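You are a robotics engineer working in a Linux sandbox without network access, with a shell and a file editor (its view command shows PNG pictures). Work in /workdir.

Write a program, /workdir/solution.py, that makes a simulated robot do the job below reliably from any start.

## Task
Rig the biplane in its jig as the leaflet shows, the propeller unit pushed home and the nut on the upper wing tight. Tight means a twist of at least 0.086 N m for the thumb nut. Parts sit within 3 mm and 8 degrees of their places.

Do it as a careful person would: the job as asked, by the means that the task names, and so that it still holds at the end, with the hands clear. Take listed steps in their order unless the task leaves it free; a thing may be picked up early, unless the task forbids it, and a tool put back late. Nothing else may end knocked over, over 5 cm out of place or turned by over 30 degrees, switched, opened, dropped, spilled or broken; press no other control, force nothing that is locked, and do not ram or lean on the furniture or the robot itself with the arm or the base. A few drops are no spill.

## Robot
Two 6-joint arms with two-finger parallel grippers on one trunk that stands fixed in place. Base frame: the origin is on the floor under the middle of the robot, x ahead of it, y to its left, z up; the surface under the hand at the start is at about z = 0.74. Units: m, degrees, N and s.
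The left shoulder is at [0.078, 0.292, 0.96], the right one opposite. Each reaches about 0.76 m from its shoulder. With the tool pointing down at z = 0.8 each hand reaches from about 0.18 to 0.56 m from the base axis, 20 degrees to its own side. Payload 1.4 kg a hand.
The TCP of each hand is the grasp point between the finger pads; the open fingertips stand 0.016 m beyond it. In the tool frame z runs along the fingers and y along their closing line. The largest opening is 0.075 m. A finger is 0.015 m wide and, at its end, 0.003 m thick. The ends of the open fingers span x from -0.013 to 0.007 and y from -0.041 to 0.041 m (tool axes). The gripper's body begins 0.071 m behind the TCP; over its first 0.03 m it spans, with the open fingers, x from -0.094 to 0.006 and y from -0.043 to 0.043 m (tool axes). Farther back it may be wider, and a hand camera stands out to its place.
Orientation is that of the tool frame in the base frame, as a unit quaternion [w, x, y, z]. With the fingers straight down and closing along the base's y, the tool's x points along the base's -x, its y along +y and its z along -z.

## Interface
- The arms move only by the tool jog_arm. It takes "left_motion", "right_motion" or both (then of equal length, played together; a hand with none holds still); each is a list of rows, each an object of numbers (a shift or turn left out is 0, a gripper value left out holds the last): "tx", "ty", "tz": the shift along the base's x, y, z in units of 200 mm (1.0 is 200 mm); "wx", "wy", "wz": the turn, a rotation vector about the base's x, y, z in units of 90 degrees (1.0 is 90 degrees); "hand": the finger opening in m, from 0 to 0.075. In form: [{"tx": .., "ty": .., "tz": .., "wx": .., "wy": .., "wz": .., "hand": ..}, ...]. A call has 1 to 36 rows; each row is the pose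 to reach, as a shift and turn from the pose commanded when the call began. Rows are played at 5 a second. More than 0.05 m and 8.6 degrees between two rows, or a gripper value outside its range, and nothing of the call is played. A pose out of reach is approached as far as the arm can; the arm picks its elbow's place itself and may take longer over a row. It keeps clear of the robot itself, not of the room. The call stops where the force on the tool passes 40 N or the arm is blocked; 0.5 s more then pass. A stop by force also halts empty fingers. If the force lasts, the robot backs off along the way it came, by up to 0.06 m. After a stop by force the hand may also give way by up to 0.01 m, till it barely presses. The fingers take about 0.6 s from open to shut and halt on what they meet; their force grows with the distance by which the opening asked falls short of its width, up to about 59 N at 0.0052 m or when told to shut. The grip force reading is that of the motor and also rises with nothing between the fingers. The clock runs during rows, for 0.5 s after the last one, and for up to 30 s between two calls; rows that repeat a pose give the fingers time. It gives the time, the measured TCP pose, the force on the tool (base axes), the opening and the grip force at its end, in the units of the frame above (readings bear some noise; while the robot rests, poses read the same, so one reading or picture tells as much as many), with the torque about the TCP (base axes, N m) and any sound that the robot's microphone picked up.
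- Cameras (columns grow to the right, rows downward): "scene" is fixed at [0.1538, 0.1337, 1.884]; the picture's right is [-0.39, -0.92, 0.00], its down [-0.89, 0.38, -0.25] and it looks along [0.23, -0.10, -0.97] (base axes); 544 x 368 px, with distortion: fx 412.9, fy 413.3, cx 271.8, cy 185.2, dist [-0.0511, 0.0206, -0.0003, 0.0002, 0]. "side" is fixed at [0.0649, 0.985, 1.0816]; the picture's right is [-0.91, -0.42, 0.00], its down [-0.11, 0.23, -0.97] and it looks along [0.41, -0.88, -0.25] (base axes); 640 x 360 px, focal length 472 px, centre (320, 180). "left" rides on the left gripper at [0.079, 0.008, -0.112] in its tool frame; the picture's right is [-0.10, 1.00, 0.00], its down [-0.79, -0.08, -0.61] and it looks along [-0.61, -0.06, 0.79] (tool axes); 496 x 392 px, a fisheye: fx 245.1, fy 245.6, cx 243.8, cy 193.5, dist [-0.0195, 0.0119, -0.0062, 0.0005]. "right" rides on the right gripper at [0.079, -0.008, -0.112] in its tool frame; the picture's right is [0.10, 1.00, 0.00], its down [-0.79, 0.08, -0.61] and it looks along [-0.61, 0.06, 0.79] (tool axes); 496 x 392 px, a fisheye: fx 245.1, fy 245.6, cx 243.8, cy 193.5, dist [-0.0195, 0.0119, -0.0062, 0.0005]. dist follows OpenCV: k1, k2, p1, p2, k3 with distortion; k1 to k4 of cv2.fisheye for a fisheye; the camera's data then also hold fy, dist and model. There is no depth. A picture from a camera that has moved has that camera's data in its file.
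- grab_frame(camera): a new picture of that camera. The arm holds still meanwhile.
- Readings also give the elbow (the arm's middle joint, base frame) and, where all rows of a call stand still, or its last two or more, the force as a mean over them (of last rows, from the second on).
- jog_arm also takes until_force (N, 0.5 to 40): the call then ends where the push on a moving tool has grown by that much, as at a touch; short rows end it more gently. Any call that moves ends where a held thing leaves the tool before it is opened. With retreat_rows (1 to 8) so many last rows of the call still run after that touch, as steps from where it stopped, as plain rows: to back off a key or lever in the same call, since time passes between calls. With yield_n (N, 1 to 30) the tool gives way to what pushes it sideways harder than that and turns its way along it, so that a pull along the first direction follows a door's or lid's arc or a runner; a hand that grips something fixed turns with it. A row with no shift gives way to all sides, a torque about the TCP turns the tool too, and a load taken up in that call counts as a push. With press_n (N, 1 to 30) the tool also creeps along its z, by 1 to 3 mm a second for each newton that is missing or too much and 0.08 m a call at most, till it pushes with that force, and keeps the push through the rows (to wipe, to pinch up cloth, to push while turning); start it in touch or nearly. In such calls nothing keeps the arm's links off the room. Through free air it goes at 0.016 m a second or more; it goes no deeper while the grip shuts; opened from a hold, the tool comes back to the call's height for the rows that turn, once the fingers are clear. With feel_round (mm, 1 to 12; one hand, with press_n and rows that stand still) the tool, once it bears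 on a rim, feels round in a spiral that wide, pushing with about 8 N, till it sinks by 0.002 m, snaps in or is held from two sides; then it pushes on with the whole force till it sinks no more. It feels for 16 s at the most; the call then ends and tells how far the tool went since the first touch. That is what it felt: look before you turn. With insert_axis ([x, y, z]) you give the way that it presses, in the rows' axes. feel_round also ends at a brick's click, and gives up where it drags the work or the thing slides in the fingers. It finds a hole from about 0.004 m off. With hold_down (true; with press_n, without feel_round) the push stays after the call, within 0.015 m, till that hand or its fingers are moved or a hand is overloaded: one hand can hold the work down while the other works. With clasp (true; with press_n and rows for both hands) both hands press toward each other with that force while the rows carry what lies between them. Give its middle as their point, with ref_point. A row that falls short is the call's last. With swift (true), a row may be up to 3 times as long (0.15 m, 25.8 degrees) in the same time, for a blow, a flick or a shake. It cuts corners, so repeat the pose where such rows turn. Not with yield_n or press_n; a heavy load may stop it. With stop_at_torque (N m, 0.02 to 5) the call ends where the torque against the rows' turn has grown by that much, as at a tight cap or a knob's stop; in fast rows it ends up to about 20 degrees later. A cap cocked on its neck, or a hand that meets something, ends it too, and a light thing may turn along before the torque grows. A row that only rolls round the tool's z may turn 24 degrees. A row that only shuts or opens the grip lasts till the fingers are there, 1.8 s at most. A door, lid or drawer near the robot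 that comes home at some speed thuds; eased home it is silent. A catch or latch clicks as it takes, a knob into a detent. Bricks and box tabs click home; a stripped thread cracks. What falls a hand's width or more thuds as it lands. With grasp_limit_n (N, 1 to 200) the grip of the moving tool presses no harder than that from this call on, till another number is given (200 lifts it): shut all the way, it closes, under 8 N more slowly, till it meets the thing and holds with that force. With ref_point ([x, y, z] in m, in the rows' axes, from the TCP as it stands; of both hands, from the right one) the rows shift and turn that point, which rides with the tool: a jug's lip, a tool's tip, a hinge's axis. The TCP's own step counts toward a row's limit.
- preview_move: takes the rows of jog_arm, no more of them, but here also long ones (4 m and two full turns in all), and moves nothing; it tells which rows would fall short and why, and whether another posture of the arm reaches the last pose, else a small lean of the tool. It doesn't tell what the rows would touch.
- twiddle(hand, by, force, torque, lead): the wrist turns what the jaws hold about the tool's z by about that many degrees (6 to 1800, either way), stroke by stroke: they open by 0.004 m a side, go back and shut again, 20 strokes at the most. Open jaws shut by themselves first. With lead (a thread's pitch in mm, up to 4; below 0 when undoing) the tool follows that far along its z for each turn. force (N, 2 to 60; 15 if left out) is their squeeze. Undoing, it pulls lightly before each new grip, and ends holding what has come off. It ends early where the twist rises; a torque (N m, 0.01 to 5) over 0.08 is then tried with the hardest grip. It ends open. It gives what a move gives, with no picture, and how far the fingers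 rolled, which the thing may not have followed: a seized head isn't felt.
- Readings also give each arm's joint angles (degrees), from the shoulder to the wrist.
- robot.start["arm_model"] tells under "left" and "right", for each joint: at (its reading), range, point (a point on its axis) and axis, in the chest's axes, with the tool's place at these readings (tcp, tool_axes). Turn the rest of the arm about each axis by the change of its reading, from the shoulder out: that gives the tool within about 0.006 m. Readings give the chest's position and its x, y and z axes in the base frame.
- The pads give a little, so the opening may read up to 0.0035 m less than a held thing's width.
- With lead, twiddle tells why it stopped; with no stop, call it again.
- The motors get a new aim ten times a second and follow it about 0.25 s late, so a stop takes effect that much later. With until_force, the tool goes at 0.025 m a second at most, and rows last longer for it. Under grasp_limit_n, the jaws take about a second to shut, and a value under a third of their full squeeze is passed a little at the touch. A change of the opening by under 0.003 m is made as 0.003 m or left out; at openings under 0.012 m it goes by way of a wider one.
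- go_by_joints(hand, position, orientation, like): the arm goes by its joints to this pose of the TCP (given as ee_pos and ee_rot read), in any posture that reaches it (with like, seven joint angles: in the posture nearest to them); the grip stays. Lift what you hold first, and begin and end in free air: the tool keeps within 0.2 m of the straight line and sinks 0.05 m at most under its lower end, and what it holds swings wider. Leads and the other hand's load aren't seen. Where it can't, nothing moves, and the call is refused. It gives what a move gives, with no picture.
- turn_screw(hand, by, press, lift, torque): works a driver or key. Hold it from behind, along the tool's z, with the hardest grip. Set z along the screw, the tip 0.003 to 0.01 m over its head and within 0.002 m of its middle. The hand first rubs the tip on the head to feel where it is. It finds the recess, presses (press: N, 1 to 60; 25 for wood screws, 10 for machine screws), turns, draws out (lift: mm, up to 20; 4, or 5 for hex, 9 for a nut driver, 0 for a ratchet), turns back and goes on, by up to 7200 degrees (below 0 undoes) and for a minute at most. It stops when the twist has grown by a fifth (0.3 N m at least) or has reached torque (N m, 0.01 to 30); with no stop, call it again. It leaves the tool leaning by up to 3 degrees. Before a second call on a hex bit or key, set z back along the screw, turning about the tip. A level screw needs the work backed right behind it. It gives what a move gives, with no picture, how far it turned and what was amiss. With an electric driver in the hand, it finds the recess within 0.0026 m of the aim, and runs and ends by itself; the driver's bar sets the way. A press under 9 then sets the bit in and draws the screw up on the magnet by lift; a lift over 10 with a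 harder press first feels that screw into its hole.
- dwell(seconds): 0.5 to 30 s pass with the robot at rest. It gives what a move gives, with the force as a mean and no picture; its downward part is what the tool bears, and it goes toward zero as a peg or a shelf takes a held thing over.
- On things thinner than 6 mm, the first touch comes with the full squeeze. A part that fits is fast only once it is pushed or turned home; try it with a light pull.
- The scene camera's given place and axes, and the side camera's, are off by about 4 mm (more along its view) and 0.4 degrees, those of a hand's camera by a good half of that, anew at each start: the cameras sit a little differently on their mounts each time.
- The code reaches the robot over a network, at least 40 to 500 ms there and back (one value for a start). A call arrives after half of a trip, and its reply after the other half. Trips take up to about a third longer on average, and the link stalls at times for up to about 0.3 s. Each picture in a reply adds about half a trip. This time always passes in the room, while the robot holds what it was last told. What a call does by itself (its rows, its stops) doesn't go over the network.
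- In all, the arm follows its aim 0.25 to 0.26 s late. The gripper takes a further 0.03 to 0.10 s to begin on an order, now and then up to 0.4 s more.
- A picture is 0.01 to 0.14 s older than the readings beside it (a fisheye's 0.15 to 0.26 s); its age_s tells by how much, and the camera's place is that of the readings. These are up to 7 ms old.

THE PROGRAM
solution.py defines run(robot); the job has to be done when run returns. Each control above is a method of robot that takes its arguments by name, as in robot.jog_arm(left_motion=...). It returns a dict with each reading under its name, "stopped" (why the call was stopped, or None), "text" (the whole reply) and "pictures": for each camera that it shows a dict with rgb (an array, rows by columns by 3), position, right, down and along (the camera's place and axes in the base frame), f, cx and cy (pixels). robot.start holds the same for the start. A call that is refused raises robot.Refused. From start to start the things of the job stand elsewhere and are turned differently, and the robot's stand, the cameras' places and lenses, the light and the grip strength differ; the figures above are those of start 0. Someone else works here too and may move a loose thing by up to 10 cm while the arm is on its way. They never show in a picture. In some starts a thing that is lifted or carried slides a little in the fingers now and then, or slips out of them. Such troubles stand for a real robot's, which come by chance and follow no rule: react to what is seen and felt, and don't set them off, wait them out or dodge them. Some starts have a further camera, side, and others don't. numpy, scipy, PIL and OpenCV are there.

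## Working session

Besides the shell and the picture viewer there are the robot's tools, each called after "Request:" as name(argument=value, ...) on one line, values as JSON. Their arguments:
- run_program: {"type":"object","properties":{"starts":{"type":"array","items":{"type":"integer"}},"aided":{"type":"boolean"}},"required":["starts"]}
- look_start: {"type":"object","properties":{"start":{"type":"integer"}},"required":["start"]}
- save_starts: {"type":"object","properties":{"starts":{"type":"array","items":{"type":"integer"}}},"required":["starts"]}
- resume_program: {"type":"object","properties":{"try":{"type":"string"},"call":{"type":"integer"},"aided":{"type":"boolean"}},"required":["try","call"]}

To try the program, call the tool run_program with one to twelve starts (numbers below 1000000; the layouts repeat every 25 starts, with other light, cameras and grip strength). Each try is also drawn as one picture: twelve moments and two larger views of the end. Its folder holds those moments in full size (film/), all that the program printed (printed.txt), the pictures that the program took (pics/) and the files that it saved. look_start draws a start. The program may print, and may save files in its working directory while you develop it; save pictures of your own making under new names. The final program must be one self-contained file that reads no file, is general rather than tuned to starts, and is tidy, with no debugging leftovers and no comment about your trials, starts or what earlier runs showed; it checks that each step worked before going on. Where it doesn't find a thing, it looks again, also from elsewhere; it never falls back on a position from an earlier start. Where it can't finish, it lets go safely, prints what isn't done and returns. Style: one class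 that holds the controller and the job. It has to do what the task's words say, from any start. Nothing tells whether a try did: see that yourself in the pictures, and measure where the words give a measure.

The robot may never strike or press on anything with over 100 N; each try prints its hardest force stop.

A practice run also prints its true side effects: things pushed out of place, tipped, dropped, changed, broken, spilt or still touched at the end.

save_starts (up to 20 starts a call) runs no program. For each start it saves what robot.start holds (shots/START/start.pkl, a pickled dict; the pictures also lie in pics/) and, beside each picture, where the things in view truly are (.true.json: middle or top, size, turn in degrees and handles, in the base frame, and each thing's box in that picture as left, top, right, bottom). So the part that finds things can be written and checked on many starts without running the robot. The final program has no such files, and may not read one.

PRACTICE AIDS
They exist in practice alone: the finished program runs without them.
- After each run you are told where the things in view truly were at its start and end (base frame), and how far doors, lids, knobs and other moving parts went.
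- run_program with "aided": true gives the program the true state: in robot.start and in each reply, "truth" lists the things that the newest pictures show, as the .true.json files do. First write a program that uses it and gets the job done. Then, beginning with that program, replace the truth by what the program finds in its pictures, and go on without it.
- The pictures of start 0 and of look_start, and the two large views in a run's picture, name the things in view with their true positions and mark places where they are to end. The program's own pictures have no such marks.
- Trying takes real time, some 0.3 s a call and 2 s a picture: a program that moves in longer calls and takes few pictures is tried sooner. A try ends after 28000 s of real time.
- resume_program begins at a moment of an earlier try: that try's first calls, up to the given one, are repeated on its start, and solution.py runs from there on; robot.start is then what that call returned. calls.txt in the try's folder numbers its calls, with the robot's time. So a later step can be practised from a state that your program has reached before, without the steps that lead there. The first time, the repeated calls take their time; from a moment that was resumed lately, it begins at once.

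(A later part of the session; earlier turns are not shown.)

```bash
cd /workdir; sed -n 220,422p src/g_hold.py; cat src/d_kit.py
```

```text
        soles, level = apply(places, feet), self.where("bench")[2, 3]
        around = np.stack([height_at(terrain, soles + 0.007 * step) for step in (X, -X, Y, -Y)], -1) - level
        on_bench = apply(inverse(self.where("bench")), soles)[..., 0].min(1) > self.shapes["bench"].corners[:, 0].min() + 0.014
        good = on_bench & (np.ptp(around, axis=2).max(1) < 1.5 * MM) & (around.min((1, 2)) > -2 * MM) & (around.max((1, 2)) < 6.5 * MM)
        places, lift = places[good], around[good].max((1, 2))
        places[:, 2, 3] += lift
        body = apply(places, points)
        clear = (np.maximum(body[..., 2] - 2 * MM, (level + lift + 1.5 * MM)[:, None]) > height_at(terrain, body, 0.014)).all(1)
        places = (places[clear] @ standing)[:60]
        if PARTS[name].holder == "rack":
            spots = self.rng.uniform((0, -8, 14.8), (170, 8, 14.8), (200, 3)) * MM
            racked = self.where("rack") @ pose(spots, self.rng.normal(size=(200, 1)) * 5 * DEG * Z)
            body = apply(racked, shape.skin)
            places = np.concatenate([racked[(height_at(terrain, body, 0.01) < body[..., 2] + 1.5 * MM).all(1)][:30], places[:10]])
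        return places

    def seat_of(self, name):
        on = SEATS[name].on
        return (self.where(on) if on in self.fitted + ["jig"] or name in self.fitted else self.seat_of(on)) @ pose(SEATS[name].at)

    def target(self, name):
        """Where a hand is to take a part: to its seat or just short of it."""
        return self.seat_of(name) @ pose(-SEATS[name].short * SEATS[name].way)

    def in_the_way(self, name, of):
        """Whether a part lies where another is to go."""
        points, there = apply(self.where(name), self.shapes[name].skin), apply(self.seat_of(of), self.shapes[of].skin)
        gaps, nearest = cKDTree(there[:, :2]).query(points[:, :2])
        return ((gaps < 0.03) & (points[:, 2] > there[nearest, 2] - 0.022)).any()

    def plan(self, name, early=False):
        """Chooses a carry that takes a part to its seat or else to a spot or a hand from where that can be done.

        Early, it reckons with the parts that are to be fitted before this one."""
        part, seat, goal = PARTS[name], SEATS[name], self.target(name)
        first = [other for other in list(PARTS)[:list(PARTS).index(name)] if other not in self.fitted and early]
        seated = [(self.shapes[other], self.seat_of(other)) for other in first]
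        now, later = self.terrain(name), self.terrain(name, *first, extra=seated)

        def end(places, terrain, slack=part.slack, rise=0.025 * Z, care=0.4):
            return Bag(places=places.reshape(-1, 4, 4), terrain=terrain, slack=slack, rise=rise, care=care)

        last = end(goal, later, seat.slack, -goal[:3, :3] @ seat.way * (seat.depth + 0.012), 1)
        hints, choices = () if part.holder else self.carries(name, end=last).u[:300], []
        if not self.holder(name) and not any(self.in_the_way(name, other) for other in first):
            direct = self.carries(name, hints, start=end(self.where(name), later), end=last)
            choices += [Bag(**vars(subset(direct, 0)), total=direct.cost[0], goal="seat")] if len(direct.cost) else []
        if choices and choices[0].total < 6:
            return choices[0]
        if part.holder:
            for good_enough in (9, 11, 100):
                choices += self.relay(name, end(self.where(name), now), last)
                if any(choice.total < good_enough for choice in choices):
                    break
        elif not self.holder(name) and len(spots := self.stopovers(name, self.terrain(name, extra=seated))):
            onward = 40 + 3 * norm(rotvec(spots @ inverse(goal)))
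            ups = self.carries(name, hints, start=end(spots, later), end=last)
            np.minimum.at(onward, ups.pair, ups.cost)
            for good in (np.flatnonzero(onward < onward.min() + 4), np.arange(len(spots))):
                downs = self.carries(name, start=end(self.where(name), now), end=end(spots[good], now))
                if len(downs.cost):
                    totals = 0.6 * downs.cost + onward[good[downs.pair]] + 2
                    choices.append(Bag(**vars(subset(downs, totals.argmin())), total=totals.min(), goal="spot"))
                    break
        return min(choices, key=lambda choice: choice.total, default=None)

    # ---- holding

    def take(self, name, carry):
        """Grips a part and lifts it, or takes it from the other hand.  Gives whether it is in the hand."""
        hand, giver = HANDS[carry.hand], self.holder(name)
        arm, grip, opening = self.arms[hand], inverse(self.where(name)) @ carry.start @ carry.tool, min(carry.width + 0.016, OPEN)
        if not self.clear(giver or hand) or giver and not self.travel(giver, carry.meeting):
            return False
        if giver:
            self.look(giver)
        if not self.travel(hand, self.reach(hand, self.where(name) @ grip @ pose(-0.03 * Z)), opening):
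            return False
        for back, tolerance in ((0.016, 2 * MM), (0, 1.2 * MM)):
            shot = self.look(hand)
            hidden = name not in shot.seen or shot.seen[name].count < 8
            there = giver or hidden or self.sees(shot, name) and not (name == "nut" and self.flip_nut(shot))
            goal = self.where(name) @ grip @ pose(-back * Z)
            if not there or not self.settle(hand, goal, tolerance) and norm(difference(goal, self.where(hand + " tool"))[:3]) > 3 * tolerance:
                self.withdraw(hand)
                return False
        self.look(hand)
        if giver:
            self.arms[giver].load = None
        self.send(hand, [arm.command] * 7, 0, grasp_limit_n=SQUEEZE)
        if not max(carry.width - 0.006, 0.0003) < arm.width < carry.width + 0.004:
            if giver:
                self.arms[giver].load = name
            self.withdraw(hand, opening)
            self.loosen(name, six(3, 5))
            return False
        tool = self.where(hand + " tool")
        held = inverse(tool) @ self.where(name)
        centre, askew = apply(held, carry.centre), np.cross(held[:3, :3] @ carry.axis, carry.tool[:3, :3].T @ carry.axis)
        end = inverse(self.where("jig") if carry.goal == "spot" else self.target(name)) @ carry.end @ inverse(carry.twin)
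        arm.load, arm.grip = name, Bag(width=arm.width, open=opening, end=end, tries=(3 if PARTS[name].holder else 2) * (carry.goal == "seat"))
        self.put(name, tool @ pose(centre * (X + Z), askew) @ pose(-centre) @ held @ inverse(carry.twin), six(1, 2), hand + " tool")
        if not giver:
            return self.draw_out(hand)
        self.withdraw(giver, self.arms[giver].grip.open)
        self.look_twice(giver)
        return True

    def withdraw(self, hand, opening=None, aside=0 * X):
        """Opens the jaws, if asked to, and draws the hand back along its fingers, with a shift aside."""
        if opening:
            self.send(hand, [self.arms[hand].q + self.arms[hand].bias] * 3, opening)
        self.slide(hand, pose(aside) @ self.where(hand + " tool") @ pose(-0.03 * Z))

    def tool_for(self, hand, place):
        """The pose of the tool that has the part which it holds at a pose."""
        return place @ inverse(self.where(self.arms[hand].load)) @ self.where(hand + " tool")

    def let_go(self, hand, sigmas):
        """Opens the jaws and draws back from the part, which may settle by so much, and away from any blades."""
        arm = self.arms[hand]
        name, arm.load = arm.load, None
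        self.put(name, self.where(name), sigmas)
        self.withdraw(hand, arm.grip.open, self.where(name)[:3, 0] * 0.012 * (name == "propeller"))

    def put_down(self, hand):
        """Stands the part in a hand on the spot that was planned for it.  Gives whether it could get there."""
        name, place = self.arms[hand].load, self.where("jig") @ self.arms[hand].grip.end
        if not self.allows(hand, place) or not self.travel(hand, self.reach(hand, pose(0.025 * Z) @ self.tool_for(hand, place))):
            return False
        self.look(hand)
        self.settle(hand, self.tool_for(hand, pose(0.5 * MM * Z) @ place), 1.5 * MM)
        self.let_go(hand, six(2, 2 + PARTS[name].slack / 3))
        self.look(hand)
        self.unsure.add(name)
        return True

    def allows(self, hand, places, margin=0):
        """Whether a hand, as it now holds its part, can bring it to one pose or to each of many and let go there."""
        arm, tools = self.arms[hand], self.tool_for(hand, places).reshape(-1, 4, 4)
        good = joint_room(self.reach(hand, pose(0.02 * Z) @ tools)) > 0
        good[good] = self.fits(hand, self.reach(hand, tools[good]), self.terrain(), margin - 1 * MM, arm.width + 0.008, False, margin - 1 * MM)
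        return good

    def set_aside(self, hand):
        """Lays the part in a hand on a free spot, as nearly level as its grip allows."""
        n, name = 3000, self.arms[hand].load
        shape, terrain = self.shapes[name], self.terrain()
        self.clear(hand)
        for up in sorted(PARTS[name].ups, key=lambda up: -self.where(name)[2, :3] @ up):
            spots = self.spots(name, terrain, up)
            if not len(spots):
                continue
            spots, tilts = self.rng.choice(spots, n), unit(self.rng.normal(size=(n, 3)) * (X + Y)) * np.linspace(0, 1.15, n)[:, None]**2
            places = shifted(spots @ pose(shape.middle), np.c_[0 * tilts, tilts]) @ pose(-shape.middle)
            places[:, 2, 3] += apply(spots, shape.corners)[..., 2].min(1) - apply(places, shape.corners)[..., 2].min(1)
            for place in places[self.allows(hand, places, 2.5 * MM)][:4]:
                self.arms[hand].grip.end = inverse(self.where("jig")) @ place
                if self.put_down(hand):
                    return
        raise RuntimeError(f"there is no room to put the {name} down")

    # ---- pushing

    def levers(self, hand, point, way):
        """How far a point that rides with a hand goes some way with each joint."""
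        return way @ (lever(point) @ screws(self.frames(hand)))[:3]

    def relax(self, hand):
        self.send(hand, [self.arms[hand].q + self.arms[hand].bias])

    def swing(self, hand, point, drop, force):
        """Lowers a point by the shoulder alone till it has sunk so far or is met with a force."""
        arm = self.arms[hand]
        start, levers, lead = arm.q, self.levers(hand, point, -Z), arm.band[1]
        while levers @ (arm.q - start) < drop and start[1] + lead - arm.q[1] < arm.band[1] + 0.8 * DEG + force * levers[1] / STIFFNESS[1]:
            if not self.send(hand, [start + arm.bias + np.eye(6)[1] * (lead + step * DEG) for step in (0.1, 0.2, 0.3, 0.3)]):
                break
            lead += 0.3 * DEG
            log("  swing lead %.2f" % (lead / DEG), (arm.q - start) / DEG, "sunk %.2f" % (levers @ (arm.q - start) / MM))

    def push(self, hand, point, force, shake=0):
        """Pushes at a point with a force, while the turret and the wrist tremble if asked to, and keeps pushing."""
        arm, levers = self.arms[hand], self.levers(hand, point, unit(force))
        goal = arm.q + arm.bias + norm(force) * levers / STIFFNESS + np.eye(6)[1] * arm.band * -unit(force)[2]
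        beats = np.sign(np.sin(np.outer(np.arange(24) + 0.5, [np.pi, 0, 0, np.pi / 2, np.pi, np.pi / 3])))
        trembles = shake * beats * PULSE * np.minimum(np.linspace(0.8, 2.5, 24), 1.3)[:, None]
        self.send(hand, list(np.linspace(arm.command, goal, 5)[1:]) + list(goal + trembles)[:24 * (shake > 0)] + [goal])

    def stops(self, name):
        """Poses of shut fingers, in the frame of what bears a seat, that keep the plane from tipping under a push there:
        just over a side that would rise or just under an edge that would sink."""
        n, seat = 40000, SEATS[name]
        pivot, patches = seat.seesaw[0], self.rng.choice(seat.seesaw[1:].reshape(-1, 2, 3), n)
        spots, outward = self.rng.uniform(patches.min(1), patches.max(1)), unit((seat.at - pivot) * (X + Y))
        ratios = (seat.at - pivot) @ outward / ((pivot - spots) @ outward)
        under, (headings, rolls), share = ratios < 0, self.rng.uniform(-np.pi, np.pi, (2, n)), self.rng.random(n)
        leans = np.where(under, 60 + 22 * share, 78 * np.sqrt(share)) * DEG
        rolls = np.where(under, 0.15 * rolls + 0.85 * np.sign(rolls) * np.pi / 2, rolls)
        tools = turned(Z, headings) @ turned(Y, np.pi - leans) @ turned(Z, rolls)
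        tips = apply(tools, FINGERTIP)
        tools[:, :3, 3] = spots - np.where(under[:, None], tips.mean(1), tips[np.arange(n), tips[..., 2].argmin(1)]) + 1.3 * MM * Z
        backs = apply(tools[under], FINGER_BACKS)
# --------------------------------------------------------------------- kit

# Where the things are laid out, in mm from the jig, and how loosely (mm, degrees).
FIXTURES = dict(
    jig=(jig, (0, 0, 0), 8, 1), bench=(bench, (0, 0, 0), 8, 1), rack=(rack, (-70, 305, 0), 8, 1), stand=(stand, (13, -215, 0), 8, 1),
    tray=(tray, (72, -365, 0), 8, 1), leaflet=(leaflet, (245, -20, 0), 25, 3))


def site(centre, spread, yaw, width, slant=0, cost=0, count=2, roll=0):
    """Where a part can be gripped (mm), how the closing line is turned from y and how far it may slant about y (degrees)."""
    return centre, spread, yaw, count, width, slant, cost, roll


def part(model, paint, ups, sites, symmetry=(Z, 1, False), slack=0, holder=None, home=None):
    """A part: the ways it lies, its grips, its symmetry (axis, count, whether it flips), the tilt that it shrugs off, its holder."""
    return Bag(model=model, paint=paint, ups=ups, sites=sites, symmetry=symmetry, slack=slack, holder=holder, home=home)


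def seat(on, at, depth, keys, way=-Z, slack=0, play=0.35, ledge=0, rest=0.8, gate=None, short=0, seesaw=()):
    """A part's seat (mm): on what and where it is, how deep the way in goes, the points that have to meet their mates, the tilt
    that it bears, how well they have to be lined up, where a second mouth lies, how far short of home it should be and has to
    be when it is let go, how far short the hand aims and, if a push there tips the plane, the pivot and two corners of each
    patch where that can be stopped."""
    return Bag(on=on, at=np.array(at) * MM, depth=depth * MM, keys=np.array(keys) * MM, way=way, slack=slack, play=play * MM,
               ledge=ledge * MM, rest=rest * MM, gate=(gate or depth - 2) * MM, short=short * MM, seesaw=np.array(seesaw) * MM)


WING_SITES = [site((0, 0, 2), (0, 85, 0), 90, 52, 12)] * 3 + [site((0, 0, 3.3), (0, 85, 0), 90, 52, cost=1)]
STRUT_SITES = [site((0, 0, 47), (3, 0, 8), 0, 3)] * 2 + [site((0, 0, 32), (2, 0, 8), 0, 3, cost=0.5), site((0, 0, 10), (2, 0, 4), 0, 3),
                                                          site((0, 0, 33), (0, 3, 6), 90, 12, cost=3)]
PARTS = {
    "lower wing": part(lower_wing, "red", [Z], WING_SITES, holder="rack", home=(0, 0, 14.8)),
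    "fuselage": part(fuselage, "blue", [(-0.203, 0, 0.979), Z, (0, 0.94, 0.3), (0, -0.94, 0.3)],
                     [site((-5, 0, 18), (40, 0, 6), 0, 26)] * 3 + [site((97, 0, 18), (22, 0, 3), 0, 15.6, cost=2)], slack=12),
    "tailplane": part(tailplane, "red", [Z], [site((0, 0, 1.5), (0, 16, 0), 90, 38, 10), site((0, 0, 3.3), (0, 14, 0), 90, 38, cost=1)] * 2
                      + [site((3, i * 38, 1.5), (6, 8, 0), 0, 3, roll=k * 90) for i in BOTH for k in BOTH],
                      holder="rack", home=(162, 0, 14.8)),
    "fin": part(fin, "cream", [Y, -Y], [site((4, 0, 35), (7, 0, 9), 0, 3)] * 2
                + [site((0, 0, 10), (2, 0, 5), 0, 3), site((5, 0, 27), (0, 3, 5), 90, 28.5, 13, 3)],
                holder="tray", home=(0, -36, 5)),
    "propeller": part(propeller, "orange", [Z, -Z], [site((-10, 0, 1), (4, 0, 5), 0, 22), site((-11, 0, 4), (2, 0, 2), 0, 22)], (X, 2, False), 12),
    "pylon": part(pylon, "birch", [Z, Y, X], [site((0, 0, 11), (10, 0, 7), 0, 12), site((0, 0, 11), (0, 3, 7), 90, 34, cost=1),
                                              site((0, 0, 11), (8, 2, 0), 0, 22, cost=1, roll=90)], (Z, 2, True), 14),
    "left strut": part(strut, "walnut", [Y], STRUT_SITES, (Z, 2, False), holder="tray", home=(0, 36, 5)),
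    "right strut": part(strut, "walnut", [Y], STRUT_SITES, (Z, 2, False), holder="tray", home=(0, 0, 5)),
    "upper wing": part(upper_wing, "cream", [Z], WING_SITES, holder="rack", home=(82, 0, 14.8)),
    "nut": part(nut, "yellow", [Z, Y, -Z], [site((0, 0, 8.2), (0, 0, 3), 0, 19.6, count=120)] * 3 + [site((0, 0, 6.4), (2, 2, 0), 0, 12.8, 0, 1, 120, 90)],
                (Z, 120, False), 25),
}
TAIL_SEESAW = [(80, 0, 10), (-48, -3, 28), (38, 3, 28)]
WING_SEESAW = np.array([(-2, 60, 0), (-16, -70, 4), (16, -25, 4), (-42, -6, 32), (-30, 6, 32), (26, -6, 32), (38, 6, 32),
                        (-20.5, 112, 0), (-20, 128, 0), (-18, 131, 0), (14, 132.5, 0)])
SEATS = {
    "lower wing": seat("jig", (0, 0, 44.8), 7.8, [(-12, -55, 0), (-12, 55, 0)]),
    "fuselage": seat("lower wing", (0, 0, 4), 5, [(-26, 0, -5), (60, 0, 5)]),
    "tailplane": seat("fuselage", (116, 0, 24), 4.2, [(-13, 0, 0), (13, 0, 0)], slack=3, seesaw=TAIL_SEESAW),
    "fin": seat("fuselage", (116, 0, 14.7), 12.3, [(-6, 0, 0), (6, 0, 0)], ledge=9.3, gate=7, seesaw=TAIL_SEESAW),
    "propeller": seat("fuselage", (-57.9, 0, 12.4), 14, [(14, -6, 0), (14, 6, 0)], X, play=0.6, rest=4.5, gate=9, short=1.5),
    "pylon": seat("fuselage", (-4, 0, 28), 35, [(-9, 0, 0), (9, 0, 0)]),
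    "left strut": seat("lower wing", (-2, 96, 0), 11, [(-7, 0, 0), (7, 0, 0)], seesaw=WING_SEESAW),
    "right strut": seat("lower wing", (-2, -96, 0), 11, [(-7, 0, 0), (7, 0, 0)], seesaw=WING_SEESAW * (1, -1, 1)),
    "upper wing": seat("fuselage", (-4, 0, 50), 13, [(-9, 0, 0), (9, 0, 0), (0, -60, 0), (0, 60, 0)], ledge=5.7, gate=2),
    "nut": seat("fuselage", (-13, 0, 58.8), 4.2, [(0, 0, 0)]),
}
# The two parts that carry all others, and the parts that are locked in by a later one.
PLANE = ("lower wing", "fuselage")
LOCKS = {"fuselage": "upper wing", "tailplane": "fin", "pylon": "upper wing", "left strut": "upper wing", "right strut": "upper wing", "upper wing": "nut"}
TABLE, OPEN, SQUEEZE, PASS = 0.74, 0.075, 30, 2
SPINNER, PAD = -34 * MM * X, 8 * MM * Z
# The nut's seat is where its thread takes; from there it is turned down onto the wing.
THREAD, THREAD_TURN, STROKE, BEAR_DOWN = 4.8 * MM, 6 * 360 * DEG, 110 * DEG, 0.4 * DEG
# Where the nut is gripped, how far the jaws open round it, and the turn that moves its boss to the other side of its head.
NUT_GRIP, NUT_OPENING, NUT_FLIP = 5.8 * MM * Z, 0.032, pose(16.3 * MM * Z, np.pi * X)
PARKED = np.array([25, -25, 30, 80, 0, 0]) * DEG
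DRIFT = np.array([0.08, 0.08, 0.1, 0.2, 0.2, 0.2]) * DEG


def mismatch(seen, expected):
    """How badly tones seen fit tones expected, allowing for light and shade."""
    miss = seen - expected
    return (norm(chroma(miss)) / (0.13 + 0.22 * norm(chroma(expected))))**2 + (miss.mean(-1) / 0.55)**2


def relief(hit, own):
    """The share of the light and shade on some rendered pixels that the lie and paint of their faces explain."""
    inner = cv2.erode(own.reshape(hit.grid).astype(np.uint8), np.ones((3, 3), np.uint8), borderValue=0).ravel() > 0 if own.any() else own
    if inner.sum() < 20:
        return 0
    causes = np.nan_to_num(np.c_[hit.normal, tone(hit.colour).mean(1)]).reshape(hit.grid + (4,))
    causes, shades = cv2.GaussianBlur(causes, (0, 0), 0.7).reshape(-1, 4)[inner], hit.seen[inner, :2].mean(1)
    causes, shades = causes - causes.mean(0), shades - shades.mean()
    return 1 - (shades - causes @ np.linalg.lstsq(causes, shades, rcond=None)[0]).var() / (shades.var() + 1e-9)
```

```bash
cd /workdir/runs; awk -F'[][]' '$2>=310 && $2<=420' 049_start724/log.txt | grep -v "nudge\|swing lead" | cut -c1-200
```

```text
[310] look right q 0.56 jig 81/0.64 LW 115/0.52 tai 30/0.42 fus 134/0.56
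[310]     confirm tailplane gaps [-0.25  0.2  -0.05 -0.25  0.07 -0.22] rot [-0.3   0.37 -0.27] doubt 0.97
[310] MARK fitted tailplane clock 611.4 cpu 134 03:30:18
[316] look right q 0.67 jig 72/0.59 LW 38/0.40 tai 10/0.49 fin 39/0.87 LS 32/0.71 RS 41/0.74 fus 92/0.51 pro 73/0.63 pyl 7/0.79 nut 18/0.62
[316] inspect fin True [  71.87 -401.1     4.81   -0.29    2.29    0.  ] doubt 0.5
[316] plan fin right seat 2.8 lean 59 61 at [-2.12  0.   42.17] 3.1s
[319] look right q 0.67 jig 16/0.55 tai 6/0.48 fin 18/0.68 LS 45/0.66 RS 45/0.66 fus 7/0.44 pro 108/0.44 nut 3/0.66
[320] settle right True [-0.46  0.22 -0.8   0.24  0.23  0.07] in 1
[321] look right q 0.66 jig 13/0.51 tai 6/0.49 fin 19/0.77 LS 46/0.68 RS 45/0.69 pro 116/0.44
[324] settle right True [ 0.41 -0.16 -0.37  0.15  0.22 -0.14] in 3
[325] look right q 0.64 jig 7/0.59 tai 5/0.34 fin 19/0.68 LS 41/0.73 RS 45/0.76 pro 141/0.40 nut 6/0.52
[328] look right q 0.65 jig 7/0.69 tai 4/0.49 LS 50/0.75 RS 50/0.69 pro 164/0.44 nut 8/0.54 fin 19/0.83
[328] drawn fin [ 0.  0. 25.] mouth [-0.   -0.    0.02] level True
[328] take fin True width 2.2 force 31.1 off plan [ 0.51 -1.36  0.3  -0.88  0.8   1.23]
[330] look right q 0.58 jig 36/0.75 tai 68/0.62 fus 53/0.38 fin 17/0.76
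[333] look right q 0.57 jig 36/0.77 tai 68/0.63 fus 52/0.34 fin 17/0.80
[334] look left q 0.74 jig 72/0.75 LW 11/0.88 tai 53/0.67 UW 5/0.81 fus 28/0.76 nut 11/0.69 fin 35/0.75
[334] guard 7 0.007 [1.21 1.27 1.48] [4.9  5.28 6.67]
[337] look left q 0.59 jig 77/0.50 LW 174/0.57 LS 12/0.75 RS 10/0.52 fus 243/0.62 nut 12/0.58
[338] settle left True [ 0.64 -0.15  0.64 -0.08 -0.45 -0.01] in 1
[339] look left q 0.59 jig 83/0.54 LW 171/0.57 LS 12/0.77 RS 9/0.48 fus 238/0.61 nut 12/0.52
[341] settle left True [-0.22  0.89 -0.6  -0.02  0.08 -0.11] in 2
[341] guarding at [19.26  2.22 28.  ] way [ 0.42 -0.86 -0.29] [ 0.22 -0.89  0.6   0.02 -0.08  0.11]
[341] MARK ready fin clock 686.5 cpu 144 03:31:31
[342] look right q 0.53 jig 17/0.80 tai 77/0.57 fus 37/0.32 fin 18/0.60
[343] look left q 0.57 jig 80/0.59 LW 146/0.54 LS 12/0.76 RS 11/0.47 fus 235/0.57 nut 6/0.40
[343]     miss 3.03 gaps [-1.15  3.31 25.29 -1.15  3.31 25.36] rot [ 0.65 -0.34 -0.  ] doubt 0.54
[347] look right q 0.58 jig 17/0.79 tai 54/0.59 fus 50/0.47 fin 7/0.40
[348] look left q 0.56 jig 79/0.56 LW 147/0.54 LS 12/0.74 RS 11/0.47 fus 233/0.57 nut 6/0.40
[348]     miss 3.31 gaps [-2.2   2.29 19.1  -2.2   2.29 19.08] rot [ 0.21  0.08 -0.01] doubt 0.57
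[350] look right q 0.60 jig 16/0.73 tai 54/0.54 fus 48/0.62 fin 11/0.49
[351] look left q 0.56 jig 79/0.56 LW 147/0.54 LS 12/0.76 RS 11/0.47 fus 232/0.57 nut 6/0.40
[351]     miss 1.36 gaps [ 0.78  0.44 21.84  0.78  0.36 22.01] rot [-0.23 -0.79 -0.35] doubt 0.57
[355] look right q 0.64 jig 18/0.80 tai 43/0.55 fus 49/0.65 fin 15/0.46
[356] look left q 0.57 jig 80/0.56 LW 147/0.54 LS 12/0.75 RS 11/0.47 fus 228/0.57 nut 6/0.41
[356]     miss 1.42 gaps [-0.18 -0.73 14.98 -0.18 -0.8  15.05] rot [-0.64 -0.33 -0.34] doubt 0.57
[358] look right q 0.60 jig 17/0.76 tai 46/0.55 fus 42/0.59
[359] look left q 0.57 jig 80/0.58 LW 147/0.54 LS 12/0.75 RS 11/0.47 fus 228/0.57 nut 6/0.41
[359]     miss 0.34 gaps [ 0.43  0.33 15.29  0.43  0.2  15.38] rot [-0.01 -0.44 -0.59] doubt 0.58
[363] look right q 0.63 jig 28/0.80 tai 38/0.57 fus 42/0.60 nut 5/0.47
[364] look left q 0.57 jig 80/0.58 LW 147/0.54 LS 12/0.75 RS 11/0.47 fus 223/0.56
[364]     swung gaps [ 0.28  0.1   9.57  0.28 -0.02  9.61] rot [-0.31 -0.19 -0.57] doubt 0.58
[364] MARK entered fin clock 702.9 cpu 147 03:32:00
[366] look right q 0.38 jig 28/0.68 tai 31/0.31 fus 38/0.18
[367] refit fuselage 0.14 -> 0.50 [ 0.39 -1.96  4.74  0.14  3.43  1.43]
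[367] reseat fuselage 0.50 0.50 [ 0.35 -2.55  6.17  0.76 -0.22  1.14]
[367] look left q 0.35 jig 79/0.60 LW 147/0.45 LS 12/0.64 RS 11/0.45 fus 198/0.50
[367]     lowered gaps [ 1.97  1.07  9.4   1.93  0.76 10.4 ] rot [-0.25 -4.78 -1.52] doubt 0.82
[369] refit tailplane 0.21 -> 0.60 [ 0.28  0.19  4.21  0.18  1.41 -0.15]
[369] reseat tailplane 0.60 0.60 [-0.27  0.57  4.37 -0.28  0.41  3.64]
[369] reseat fuselage 0.17 0.51 [ 0.02 -0.37  0.4   0.02  0.19  0.45]
[369] look right q 0.36 jig 23/0.82 tai 43/0.60 fus 53/0.51 nut 3/0.38
[370] look left q 0.56 jig 79/0.56 LW 146/0.53 LS 12/0.73 RS 11/0.47 fus 225/0.57 nut 6/0.41
[370]     lowered gaps [0.97 0.71 9.72 0.97 0.6  9.7 ] rot [ 1.16  0.05 -0.53] doubt 0.68
[372] reseat tailplane 0.43 0.48 [ 0.09 -0.14  0.78  0.09 -0.32  0.96]
[372] look right q 0.55 jig 24/0.83 fus 70/0.45 nut 3/0.51 tai 42/0.48 fin 10/0.21
[373] look left q 0.54 jig 79/0.59 LW 146/0.53 LS 12/0.75 RS 11/0.47 fus 227/0.50 nut 6/0.40
[373]     lowered gaps [ 0.61 -0.08 10.49  0.61 -0.14 10.45] rot [ 0.78  0.17 -0.25] doubt 0.62
[374] look right q 0.57 jig 24/0.82 tai 42/0.55 fus 71/0.49 nut 3/0.48 fin 9/0.32
[375] look left q 0.55 jig 81/0.55 LW 146/0.54 LS 12/0.74 RS 11/0.47 fus 224/0.54 nut 6/0.39
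[375]     miss 0.66 gaps [ 0.79  0.13 10.16  0.79  0.09 10.08] rot [ 0.58  0.36 -0.17] doubt 0.61
[377] look right q 0.41 jig 23/0.80 tai 44/0.23 fus 54/0.37 nut 4/0.49 fin 16/0.52
[378] look left q 0.55 jig 80/0.56 LW 146/0.53 LS 12/0.75 RS 11/0.47 fus 225/0.54 nut 7/0.42
[378]     miss 2.25 gaps [ 0.58 -1.79 11.4   0.58 -1.87 11.42] rot [-0.26 -0.1  -0.39] doubt 0.61
[380] look right q 0.44 jig 21/0.82 tai 43/0.24 fus 43/0.43 nut 6/0.38
[381] look left q 0.56 jig 79/0.57 LW 146/0.54 LS 12/0.73 RS 11/0.47 fus 224/0.56 nut 7/0.43
[381]     miss 0.26 gaps [ 0.5   0.52 11.75  0.5   0.36 11.76] rot [ 0.88 -0.07 -0.76] doubt 0.62
[388] look right q 0.39 jig 29/0.68 tai 31/0.24 fus 33/0.24 nut 6/0.38
[389] refit fuselage 0.11 -> 0.48 [ 0.08 -0.29  6.41  0.45  4.9   0.23]
[389] reseat fuselage 0.48 0.48 [-0.24 -0.4   8.44  0.28  0.05  1.6 ]
[389] look left q 0.33 jig 81/0.63 LW 146/0.45 LS 12/0.58 RS 11/0.42 fus 212/0.48
[389]     swung gaps [ 0.45  1.51 11.9   0.4   1.26 13.  ] rot [ 0.62 -5.26 -1.14] doubt 0.82
[392] reseat fuselage 0.41 0.41 [-0.12 -0.63  8.31  0.41 -0.26  1.25]
[392] look right q 0.47 jig 24/0.77 tai 19/0.27 fus 64/0.41 nut 3/0.38 fin 18/0.53
[393] refit fuselage 0.20 -> 0.47 [ 1.15 -2.06 -0.15  0.04 -0.21  2.11]
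[393] reseat fuselage 0.47 0.47 [ 0.94 -3.81  8.31  1.39 -0.3   1.49]
[393] look left q 0.40 jig 86/0.58 LW 137/0.51 LS 9/0.76 RS 11/0.44 fus 188/0.47
[393]     shaken gaps [ 0.48  2.73 11.89  0.39  2.1  13.14] rot [ 0.04 -5.98 -3.02] doubt 0.80
[395] reseat fuselage 0.22 0.61 [ 0.22  0.32 -0.43  0.15  0.9   0.14]
[395] look right q 0.40 jig 27/0.80 tai 38/0.29 fus 68/0.61 nut 3/0.40
[396] look left q 0.58 jig 79/0.59 LW 147/0.55 LS 9/0.74 RS 11/0.46 fus 227/0.58 nut 7/0.42
[396]     lowered gaps [-1.7  -0.47 11.41 -1.7  -0.52 11.44] rot [-0.13 -0.14 -0.24] doubt 0.68
[398] TROUBLE the fin didn't go in
[398] MARK trouble clock 740.5 cpu 154 03:33:09
[404] look left q 0.63 jig 71/0.77 LW 119/0.62 tai 31/0.73 UW 11/0.76 fus 125/0.54 pyl 21/0.58
[407] look right q 0.58 jig 63/0.66 LW 113/0.45 tai 31/0.56 UW 13/0.81 fus 123/0.63 pyl 24/0.60 fin 18/0.66
[407]     confirm tailplane gaps [-0.18  0.06  0.63 -0.18 -0.03  0.67] rot [ 0.42 -0.11 -0.18] doubt 0.37
[407]     confirm fuselage gaps [ 0.42 -0.29 -0.13  0.42  0.31 -0.17] rot [-0.2   0.02  0.38] doubt 0.28
[407]     confirm lower wing gaps [-0.14 -0.3   0.32 -0.25 -0.3   0.36] rot [0.02 0.13 0.05] doubt 0.24
[409] look right q 0.56 jig 33/0.77 tai 86/0.59 fus 56/0.37 fin 18/0.61
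[411] look right q 0.56 jig 34/0.78 tai 86/0.58 fus 55/0.36 fin 18/0.61
[412] look left q 0.72 jig 96/0.72 LW 119/0.60 tai 32/0.61 LS 10/0.85 RS 8/0.79 UW 61/0.84 fus 121/0.75 pro 5/0.50 nut 12/0.63 fin 26/0.71
[412] guard 11 0.007 [1.12 1.15 1.2 ] [4.49 4.63 5.03]
[415] look left q 0.61 jig 73/0.60 LW 172/0.58 fus 235/0.62 pro 15/0.59 nut 9/0.45
[416] settle left True [-0.18  0.49 -0.87 -0.04  0.19 -0.03] in 1
[417] look left q 0.60 jig 71/0.60 LW 177/0.55 LS 5/0.79 RS 4/0.33 fus 237/0.62 pro 16/0.60 nut 3/0.15
[418] settle left True [-0.14  0.05  0.1  -0.09  0.35 -0.03] in 1
[418] guarding at [15.29  1.64 28.  ] way [ 0.24 -0.92 -0.32] [ 0.14 -0.05 -0.1   0.09 -0.35  0.03]
[418] MARK ready fin clock 809.4 cpu 161 03:34:18
[419] look right q 0.54 jig 16/0.79 tai 80/0.57 fus 49/0.38 fin 16/0.70
[420] look left q 0.59 jig 74/0.55 LW 174/0.56 LS 11/0.76 RS 10/0.32 fus 224/0.61 pro 14/0.54
[420]     miss 2.50 gaps [ 0.42  4.05 23.52  0.41  4.17 23.36] rot [0.27 0.77 0.57] doubt 0.52
```

```bash
cd /workdir/runs; awk -F'[][]' '$2>=499 && $2<=1334' 049_start700/log.txt | grep -v "nudge\|swing lead\|look \|settle\|drawn\|search\|refit" | cut -c1-160 | head -150
```

```text
[499] inspect propeller True [-57.96  -0.25  60.52  -0.36  -2.3   -0.21] doubt 1.2
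[499] MARK fitted propeller clock 1064.9 cpu 170 03:36:45
[501] inspect pylon True [-173.03  159.99   13.05 -133.55   19.37   94.49] doubt 0.5
[501] plan pylon left seat 2.2 lean 28 62 at [0.   0.17 7.65] 3.6s
[511] take pylon False width 49.9 force 0.0 off plan [-11.18  22.47 -26.25 -50.47 -29.75 169.83]
[520] inspect pylon True [-173.    159.82   12.9  -133.51   19.4    94.48] doubt 5.5
[520] plan pylon left seat 2.2 lean 29 63 at [0.   1.25 8.09] 3.6s
[530] take pylon False width 49.9 force 0.0 off plan [  -9.91   22.54  -26.07   51.18   33.21 -168.6 ]
[537] inspect pylon True [-173.67  161.82   12.56 -136.99   20.19   92.74] doubt 0.5
[537] plan pylon left seat 2.3 lean 31 63 at [0.   0.05 7.4 ] 3.4s
[548] take pylon False width 49.7 force 0.0 off plan [  -9.07   23.16  -25.38   51.23   35.55 -168.74]
[551] inspect pylon True [-174.96  163.21   13.01 -134.88   14.55   95.63] doubt 1.5
[551] plan pylon left seat 2.2 lean 30 58 at [ 0.   -0.39  6.37] 3.6s
[561] take pylon False width 50.0 force 0.1 off plan [ -12.5    24.31  -26.16   44.93   19.52 -171.9 ]
[567] inspect pylon True [-174.99  163.46   13.4  -134.4    13.34   96.23] doubt 1.3
[567] plan pylon left seat 2.2 lean 26 60 at [0.   0.39 6.3 ] 3.7s
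[577] take pylon False width 50.5 force 0.0 off plan [ -13.73   22.43  -28.38   41.54   13.69 -174.11]
[587] inspect pylon True [-177.57  162.11   10.61 -134.24   16.2    93.99] doubt 0.5
[587] plan pylon left seat 2.2 lean 26 65 at [ 0.   -0.03  8.14] 3.7s
[597] take pylon False width 49.8 force 0.0 off plan [ -10.78   21.6   -27.68   43.27   27.18 -172.18]
[602] inspect pylon True [-178.59  162.06   12.37 -135.68   18.11   96.85] doubt 1.3
[602] plan pylon right seat 2.1 lean 29 60 at [0.   0.21 7.73] 3.6s
[616] take pylon False width 49.5 force 0.1 off plan [  -3.11   25.99  -39.43 -121.28 -118.63  -56.04]
[620] inspect pylon True [-175.27  161.62   13.87 -134.66   18.52  100.26] doubt 1.1
[620] plan pylon left seat 2.0 lean 29 57 at [0.   0.42 7.98] 3.5s
[631] take pylon False width 49.9 force 0.1 off plan [-11.55  25.16 -28.57 -61.67 -17.21 167.84]
[637] inspect pylon True [-176.49  161.36   15.54 -134.87   19.72  102.09] doubt 0.5
[637] plan pylon left seat 2.0 lean 31 53 at [ 0.   -0.45  7.48] 3.6s
[647] take pylon False width 50.5 force 0.0 off plan [-11.47  26.5  -29.27 -69.3  -14.51 165.09]
[654] inspect pylon True [-176.94  164.36   16.29 -130.02   24.04  102.56] doubt 0.5
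[654] plan pylon left seat 2.0 lean 33 54 at [0.   0.14 7.  ] 3.8s
[667] take pylon False width 49.9 force 0.1 off plan [ -12.21   27.05  -27.64   76.42   30.1  -159.79]
[667] TROUBLE the pylon couldn't be gripped
[667] MARK trouble clock 1536.3 cpu 232 03:42:11
[675]     confirm propeller gaps [-0.76  0.15 -0.22 -0.76  0.15 -0.29] rot [-0.32 -2.76 -0.02] doubt 0.37
[675]     confirm fin gaps [ 0.49  0.06 -0.14  0.49  0.17 -0.23] rot [0.09 0.44 0.5 ] doubt 0.38
[675]     confirm fuselage gaps [ 0.38 -0.3  -0.03  0.41 -0.41 -0.24] rot [ 0.03  0.14 -0.07] doubt 0.32
[675]     confirm lower wing gaps [0.32 0.46 0.1  0.33 0.46 0.05] rot [-0.02 -0.09 -0.  ] doubt 0.30
[683] inspect pylon True [-178.62  165.02   11.28 -126.43   27.24  101.36] doubt 0.7
[683] plan pylon left seat 2.2 lean 32 59 at [0.   0.36 7.06] 3.7s
[693] take pylon False width 49.9 force 0.0 off plan [  -9.67   24.45  -27.12   76.19   41.49 -157.66]
[698] inspect pylon True [-177.26  165.19   11.67 -124.68   27.59  101.46] doubt 1.2
[698] plan pylon left seat 2.3 lean 30 61 at [0.   0.26 6.12] 3.8s
[709] take pylon False width 49.9 force 0.1 off plan [-11.36  22.91 -28.25 -74.51 -43.18 155.75]
[717] inspect pylon True [-177.22  166.55   12.4  -118.27   27.81  104.35] doubt 0.5
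[717] plan pylon left seat 2.3 lean 32 58 at [0.   0.71 5.59] 3.4s
[727] take pylon False width 49.7 force 0.2 off plan [ -14.05   24.1   -28.46   77.76   49.13 -153.97]
[730] inspect pylon True [-174.72  166.32   10.69 -114.23   22.65  102.54] doubt 1.4
[730] plan pylon left seat 2.1 lean 30 57 at [ 0.   -0.67  7.3 ] 3.5s
[741] take pylon False width 50.0 force 0.2 off plan [-16.92  21.12 -28.68 -64.19 -46.83 160.84]
[745] inspect pylon True [-172.    167.43   11.43 -115.42   22.     99.02] doubt 1.2
[745] plan pylon left seat 2.2 lean 29 62 at [0.   0.67 7.23] 3.6s
[756] take pylon False width 50.3 force 0.2 off plan [-15.58  20.52 -27.95 -53.2  -49.2  164.65]
[762] inspect pylon True [-173.8   167.5     9.49 -119.51   21.28   95.35] doubt 0.5
[762] plan pylon left seat 2.2 lean 29 64 at [0.   0.4  7.08] 3.6s
[772] take pylon False width 49.5 force 0.2 off plan [-16.32  19.23 -28.39 -46.78 -47.25 166.82]
[775] inspect pylon True [-173.91  170.82    8.08 -115.56   24.34   95.75] doubt 1.4
[775] plan pylon left seat 2.5 lean 26 66 at [0.   0.32 7.83] 3.5s
[785] take pylon False width 49.9 force 0.1 off plan [-13.96  16.63 -27.97 -47.88 -52.54 163.52]
[788] inspect pylon True [-172.57  171.27    7.27 -114.47   24.76   95.63] doubt 1.4
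[788] plan pylon left seat 2.7 lean 28 66 at [0.   1.41 4.3 ] 3.4s
[798] take pylon False width 50.5 force 0.2 off plan [-17.58  21.67 -28.59 -48.23 -58.38 163.2 ]
[801] inspect pylon True [-173.14  172.47    8.24 -115.91   26.97  100.46] doubt 1.5
[801] plan pylon left seat 2.4 lean 28 65 at [ 0.   -1.02  8.9 ] 3.4s
[811] take pylon False width 49.4 force 0.0 off plan [ -9.49  19.03 -28.21 -66.49 -54.68 156.58]
[814] inspect pylon True [-175.55  174.      8.65 -118.67   28.67  101.22] doubt 1.2
[814] plan pylon left seat 2.2 lean 32 62 at [0.   0.76 7.9 ] 3.3s
[825] take pylon False width 49.9 force 0.0 off plan [-11.92  21.22 -27.18 -70.17 -57.5  155.01]
[825] TROUBLE the pylon couldn't be gripped
[825] MARK trouble clock 2006.6 cpu 292 03:47:47
[835]     confirm propeller gaps [-0.72  0.13 -0.06 -0.72  0.13 -0.16] rot [-0.44 -2.91  0.  ] doubt 0.33
[835]     confirm fin gaps [ 0.41  0.09 -0.18  0.4   0.19 -0.28] rot [0.01 0.49 0.45] doubt 0.38
[835]     confirm fuselage gaps [ 0.36 -0.32 -0.01  0.38 -0.58 -0.17] rot [ 0.09  0.11 -0.16] doubt 0.34
[835]     confirm lower wing gaps [0.28 0.45 0.01 0.24 0.45 0.08] rot [ 0.04 -0.08  0.02] doubt 0.33
[843] inspect pylon True [-174.7   173.91    7.32 -118.57   30.88  103.59] doubt 0.7
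[843] plan pylon left seat 2.6 lean 31 57 at [0.   0.23 7.07] 3.3s
[856] take pylon False width 50.5 force 0.0 off plan [-13.06  22.47 -27.61 -77.95 -52.75 152.39]
[862] inspect pylon True [-178.26  173.45    6.24 -120.72   32.52  100.87] doubt 0.5
[862] plan pylon left seat 3.0 lean 30 61 at [ 0.   -0.1   6.08] 3.3s
[872] take pylon False width 50.2 force 0.1 off plan [-12.2   23.1  -28.33 -76.16 -54.33 152.15]
[880] inspect pylon True [-176.06  174.52    6.9  -124.09   32.23   99.04] doubt 0.5
[880] plan pylon left seat 2.8 lean 31 60 at [0.  0.9 7.6] 3.2s
[890] take pylon False width 49.7 force 0.0 off plan [-10.74  23.98 -27.9  -75.01 -52.46 151.44]
[893] inspect pylon True [-175.18  173.99    8.36 -123.42   29.01   99.55] doubt 1.4
[893] plan pylon left seat 2.4 lean 30 63 at [ 0.  -1.1  7.4] 3.1s
[903] take pylon False width 50.2 force 0.1 off plan [ -9.2   21.65 -27.72 -70.52 -48.12 156.7 ]
[908] inspect pylon True [-176.33  173.2     6.71 -120.17   25.21  102.22] doubt 1.5
[908] plan pylon left seat 2.1 lean 30 61 at [ 0.   -0.2   8.57] 3.2s
[918] take pylon False width 50.1 force 0.0 off plan [-12.12  22.39 -28.29 -68.78 -45.52 159.37]
[927] inspect pylon True [-175.21  172.3     5.13 -121.68   26.15  101.39] doubt 1.5
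[927] plan pylon left seat 2.2 lean 28 64 at [ 0.   -0.53  8.27] 3.3s
[937] take pylon False width 49.6 force 0.1 off plan [ -9.52  22.45 -28.53 -71.89 -46.91 157.89]
[945] inspect pylon True [-174.22  172.23    4.58 -123.62   24.58   98.2 ] doubt 0.6
[945] plan pylon left seat 2.4 lean 27 62 at [0.   0.75 7.32] 3.2s
[955] take pylon False width 49.6 force 0.1 off plan [-11.28  21.49 -27.83 -62.4  -41.7  161.7 ]
[961] inspect pylon True [-173.86  173.53    3.77 -123.12   21.7   100.84] doubt 0.5
[961] plan pylon left seat 2.2 lean 26 65 at [0.   0.37 7.25] 3.2s
[972] take pylon False width 50.0 force 0.1 off plan [  -9.95   19.55  -29.36   62.38   35.66 -164.47]
[978] inspect pylon True [-172.43  173.99    5.74 -125.09   22.68  100.02] doubt 0.7
[978] plan pylon left seat 2.3 lean 28 63 at [0.   0.68 8.17] 3.2s
[988] take pylon False width 50.0 force 0.1 off plan [-11.61  21.86 -28.82 -63.44 -37.99 163.21]
[992] inspect pylon True [-176.08  173.63    6.   -129.46   22.76   97.77] doubt 1.2
[992] plan pylon left seat 2.2 lean 29 62 at [0.   0.5  8.18] 3.2s
[1003] take pylon False width 50.3 force 0.0 off plan [ -9.64  23.   -27.94 -65.28 -37.7  162.34]
[1003] TROUBLE the pylon couldn't be gripped
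[1003] MARK trouble clock 2529.4 cpu 355 03:52:57
[1011]     confirm propeller gaps [-0.73  0.18 -0.25 -0.78  0.18 -0.31] rot [-0.3  -2.95  0.22] doubt 0.38
[1011]     confirm fin gaps [ 0.2  -0.07 -0.46  0.2   0.03 -0.6 ] rot [0.03 0.7  0.46] doubt 0.37
[1011]     confirm fuselage gaps [ 0.51 -0.28 -0.07  0.52 -0.6  -0.2 ] rot [-0.08  0.09 -0.22] doubt 0.36
[1011]     confirm lower wing gaps [ 0.41  0.45 -0.09  0.25  0.45  0.02] rot [ 0.06 -0.02  0.08] doubt 0.34
[1015] inspect pylon True [-177.89  173.31    4.78 -132.22   28.1    96.83] doubt 0.6
[1015] plan pylon right seat 2.8 lean 30 62 at [0.   1.62 8.81] 3.0s
[1030] take pylon False width 50.5 force 0.0 off plan [   0.47   28.98  -41.93 -102.84 -119.23  -78.34]
[1042] inspect pylon True [-178.17  169.69    5.37 -134.5    27.03   99.94] doubt 1.4
[1042] plan pylon left seat 2.7 lean 28 61 at [0.   0.05 5.59] 3.1s
[1054] take pylon False width 49.8 force 0.1 off plan [ -9.52  25.07 -28.15 -74.97 -28.22 157.54]
[1064] inspect pylon True [-180.68  167.84    0.61 -136.59   25.63   94.93] doubt 1.4
[1064] plan pylon right seat 3.4 lean 26 63 at [ 0.   -0.19 10.42] 3.2s
[1079] take pylon False width 49.7 force 0.1 off plan [   1.61   24.43  -40.99 -116.21 -111.4   -68.41]
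[1087] inspect pylon True [-179.65  169.      0.8  -133.33   26.62   99.67] doubt 0.5
[1087] plan pylon left seat 3.7 lean 25 61 at [0.   0.41 5.65] 3.0s
[1097] take pylon False width 50.4 force 0.1 off plan [-10.48  22.56 -29.5  -71.62 -27.26 160.01]
[1107] inspect pylon True [-179.51  170.26    2.9  -130.01   25.82  100.82] doubt 0.4
[1107] plan pylon left seat 2.9 lean 28 59 at [0.   1.01 7.83] 3.2s
[1118] take pylon False width 49.9 force 0.0 off plan [-11.73  24.64 -28.56 -74.92 -31.56 158.04]
[1122] inspect pylon True [-180.    168.84    2.24 -126.31   30.18  104.19] doubt 1.5
[1122] plan pylon left seat 3.9 lean 26 55 at [ 0.   -0.83  8.02] 3.0s
[1133] take pylon False width 49.5 force 0.0 off plan [-11.52  23.08 -30.84 -86.43 -31.11 149.6 ]
[1141] inspect pylon True [-180.59  167.43    0.77 -132.08   31.57  101.78] doubt 0.4
[1141] plan pylon left seat 4.5 lean 28 56 at [ 0.   -0.58  6.82] 3.4s
[1151] take pylon False width 50.5 force 0.0 off plan [-11.95  25.71 -29.89 -82.04 -32.5  145.45]
[1155] inspect pylon True [-180.73  166.26   -0.64 -127.65   30.48  100.27] doubt 1.4
[1155] plan pylon left seat 4.7 lean 56 67 at [-7.93  0.   17.76] 2.8s
[1160] take pylon False width 27.8 force 0.1 off plan [ -9.47 -47.56 -36.03  -9.38   4.26   0.8 ]
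[1164] inspect pylon True [-179.83  166.66   -0.66 -128.95   29.11   99.16] doubt 1.5
[1164] plan pylon left seat 3.6 lean 27 65 at [0.   1.11 7.5 ] 2.7s
[1176] take pylon False width 49.6 force 0.1 off plan [-10.46  19.73 -29.52 -68.31 -42.56 157.86]
[1180] inspect pylon False
[1184] inspect pylon True [-118.02  -81.5    -0.33  -75.94   -0.1    -0.17] doubt 0.8
[1184] plan pylon left seat 0.7 lean 5 3 at [ 7.7   0.   14.35] 1.8s
[1199] take pylon True width 11.2 force 26.7 off plan [ 0.73  0.24  0.19  0.38 -0.73 -1.33]
[1199] TROUBLE the pylon couldn't be gripped
[1199] MARK trouble clock 3128.3 cpu 416 03:58:32
[1206]     confirm propeller gaps [-0.66  0.12 -0.14 -0.67  0.12 -0.17] rot [-0.13 -3.06  0.03] doubt 0.26
[1206]     confirm fin gaps [ 0.33  0.04 -0.62  0.33  0.15 -0.78] rot [-0.08  0.75  0.5 ] doubt 0.39
[1206]     confirm fuselage gaps [ 0.4  -0.29 -0.06  0.42 -0.45 -0.24] rot [ 0.06  0.12 -0.1 ] doubt 0.29
[1206]     confirm lower wing gaps [0.29 0.27 0.09 0.37 0.27 0.05] rot [-0.02 -0.03 -0.04] doubt 0.27
[1212] MARK ready pylon clock 3178.4 cpu 420 03:59:14
[1214]     miss 6.35 gaps [-2.16 -5.14 47.92 -2.16 -5.24 47.76] rot [-1.55  0.5  -0.33] doubt 0.48
[1221]     miss 6.46 gaps [-3.44 -4.55 41.89 -3.44 -4.73 41.51] rot [-1.36  1.21 -0.56] doubt 0.43
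```

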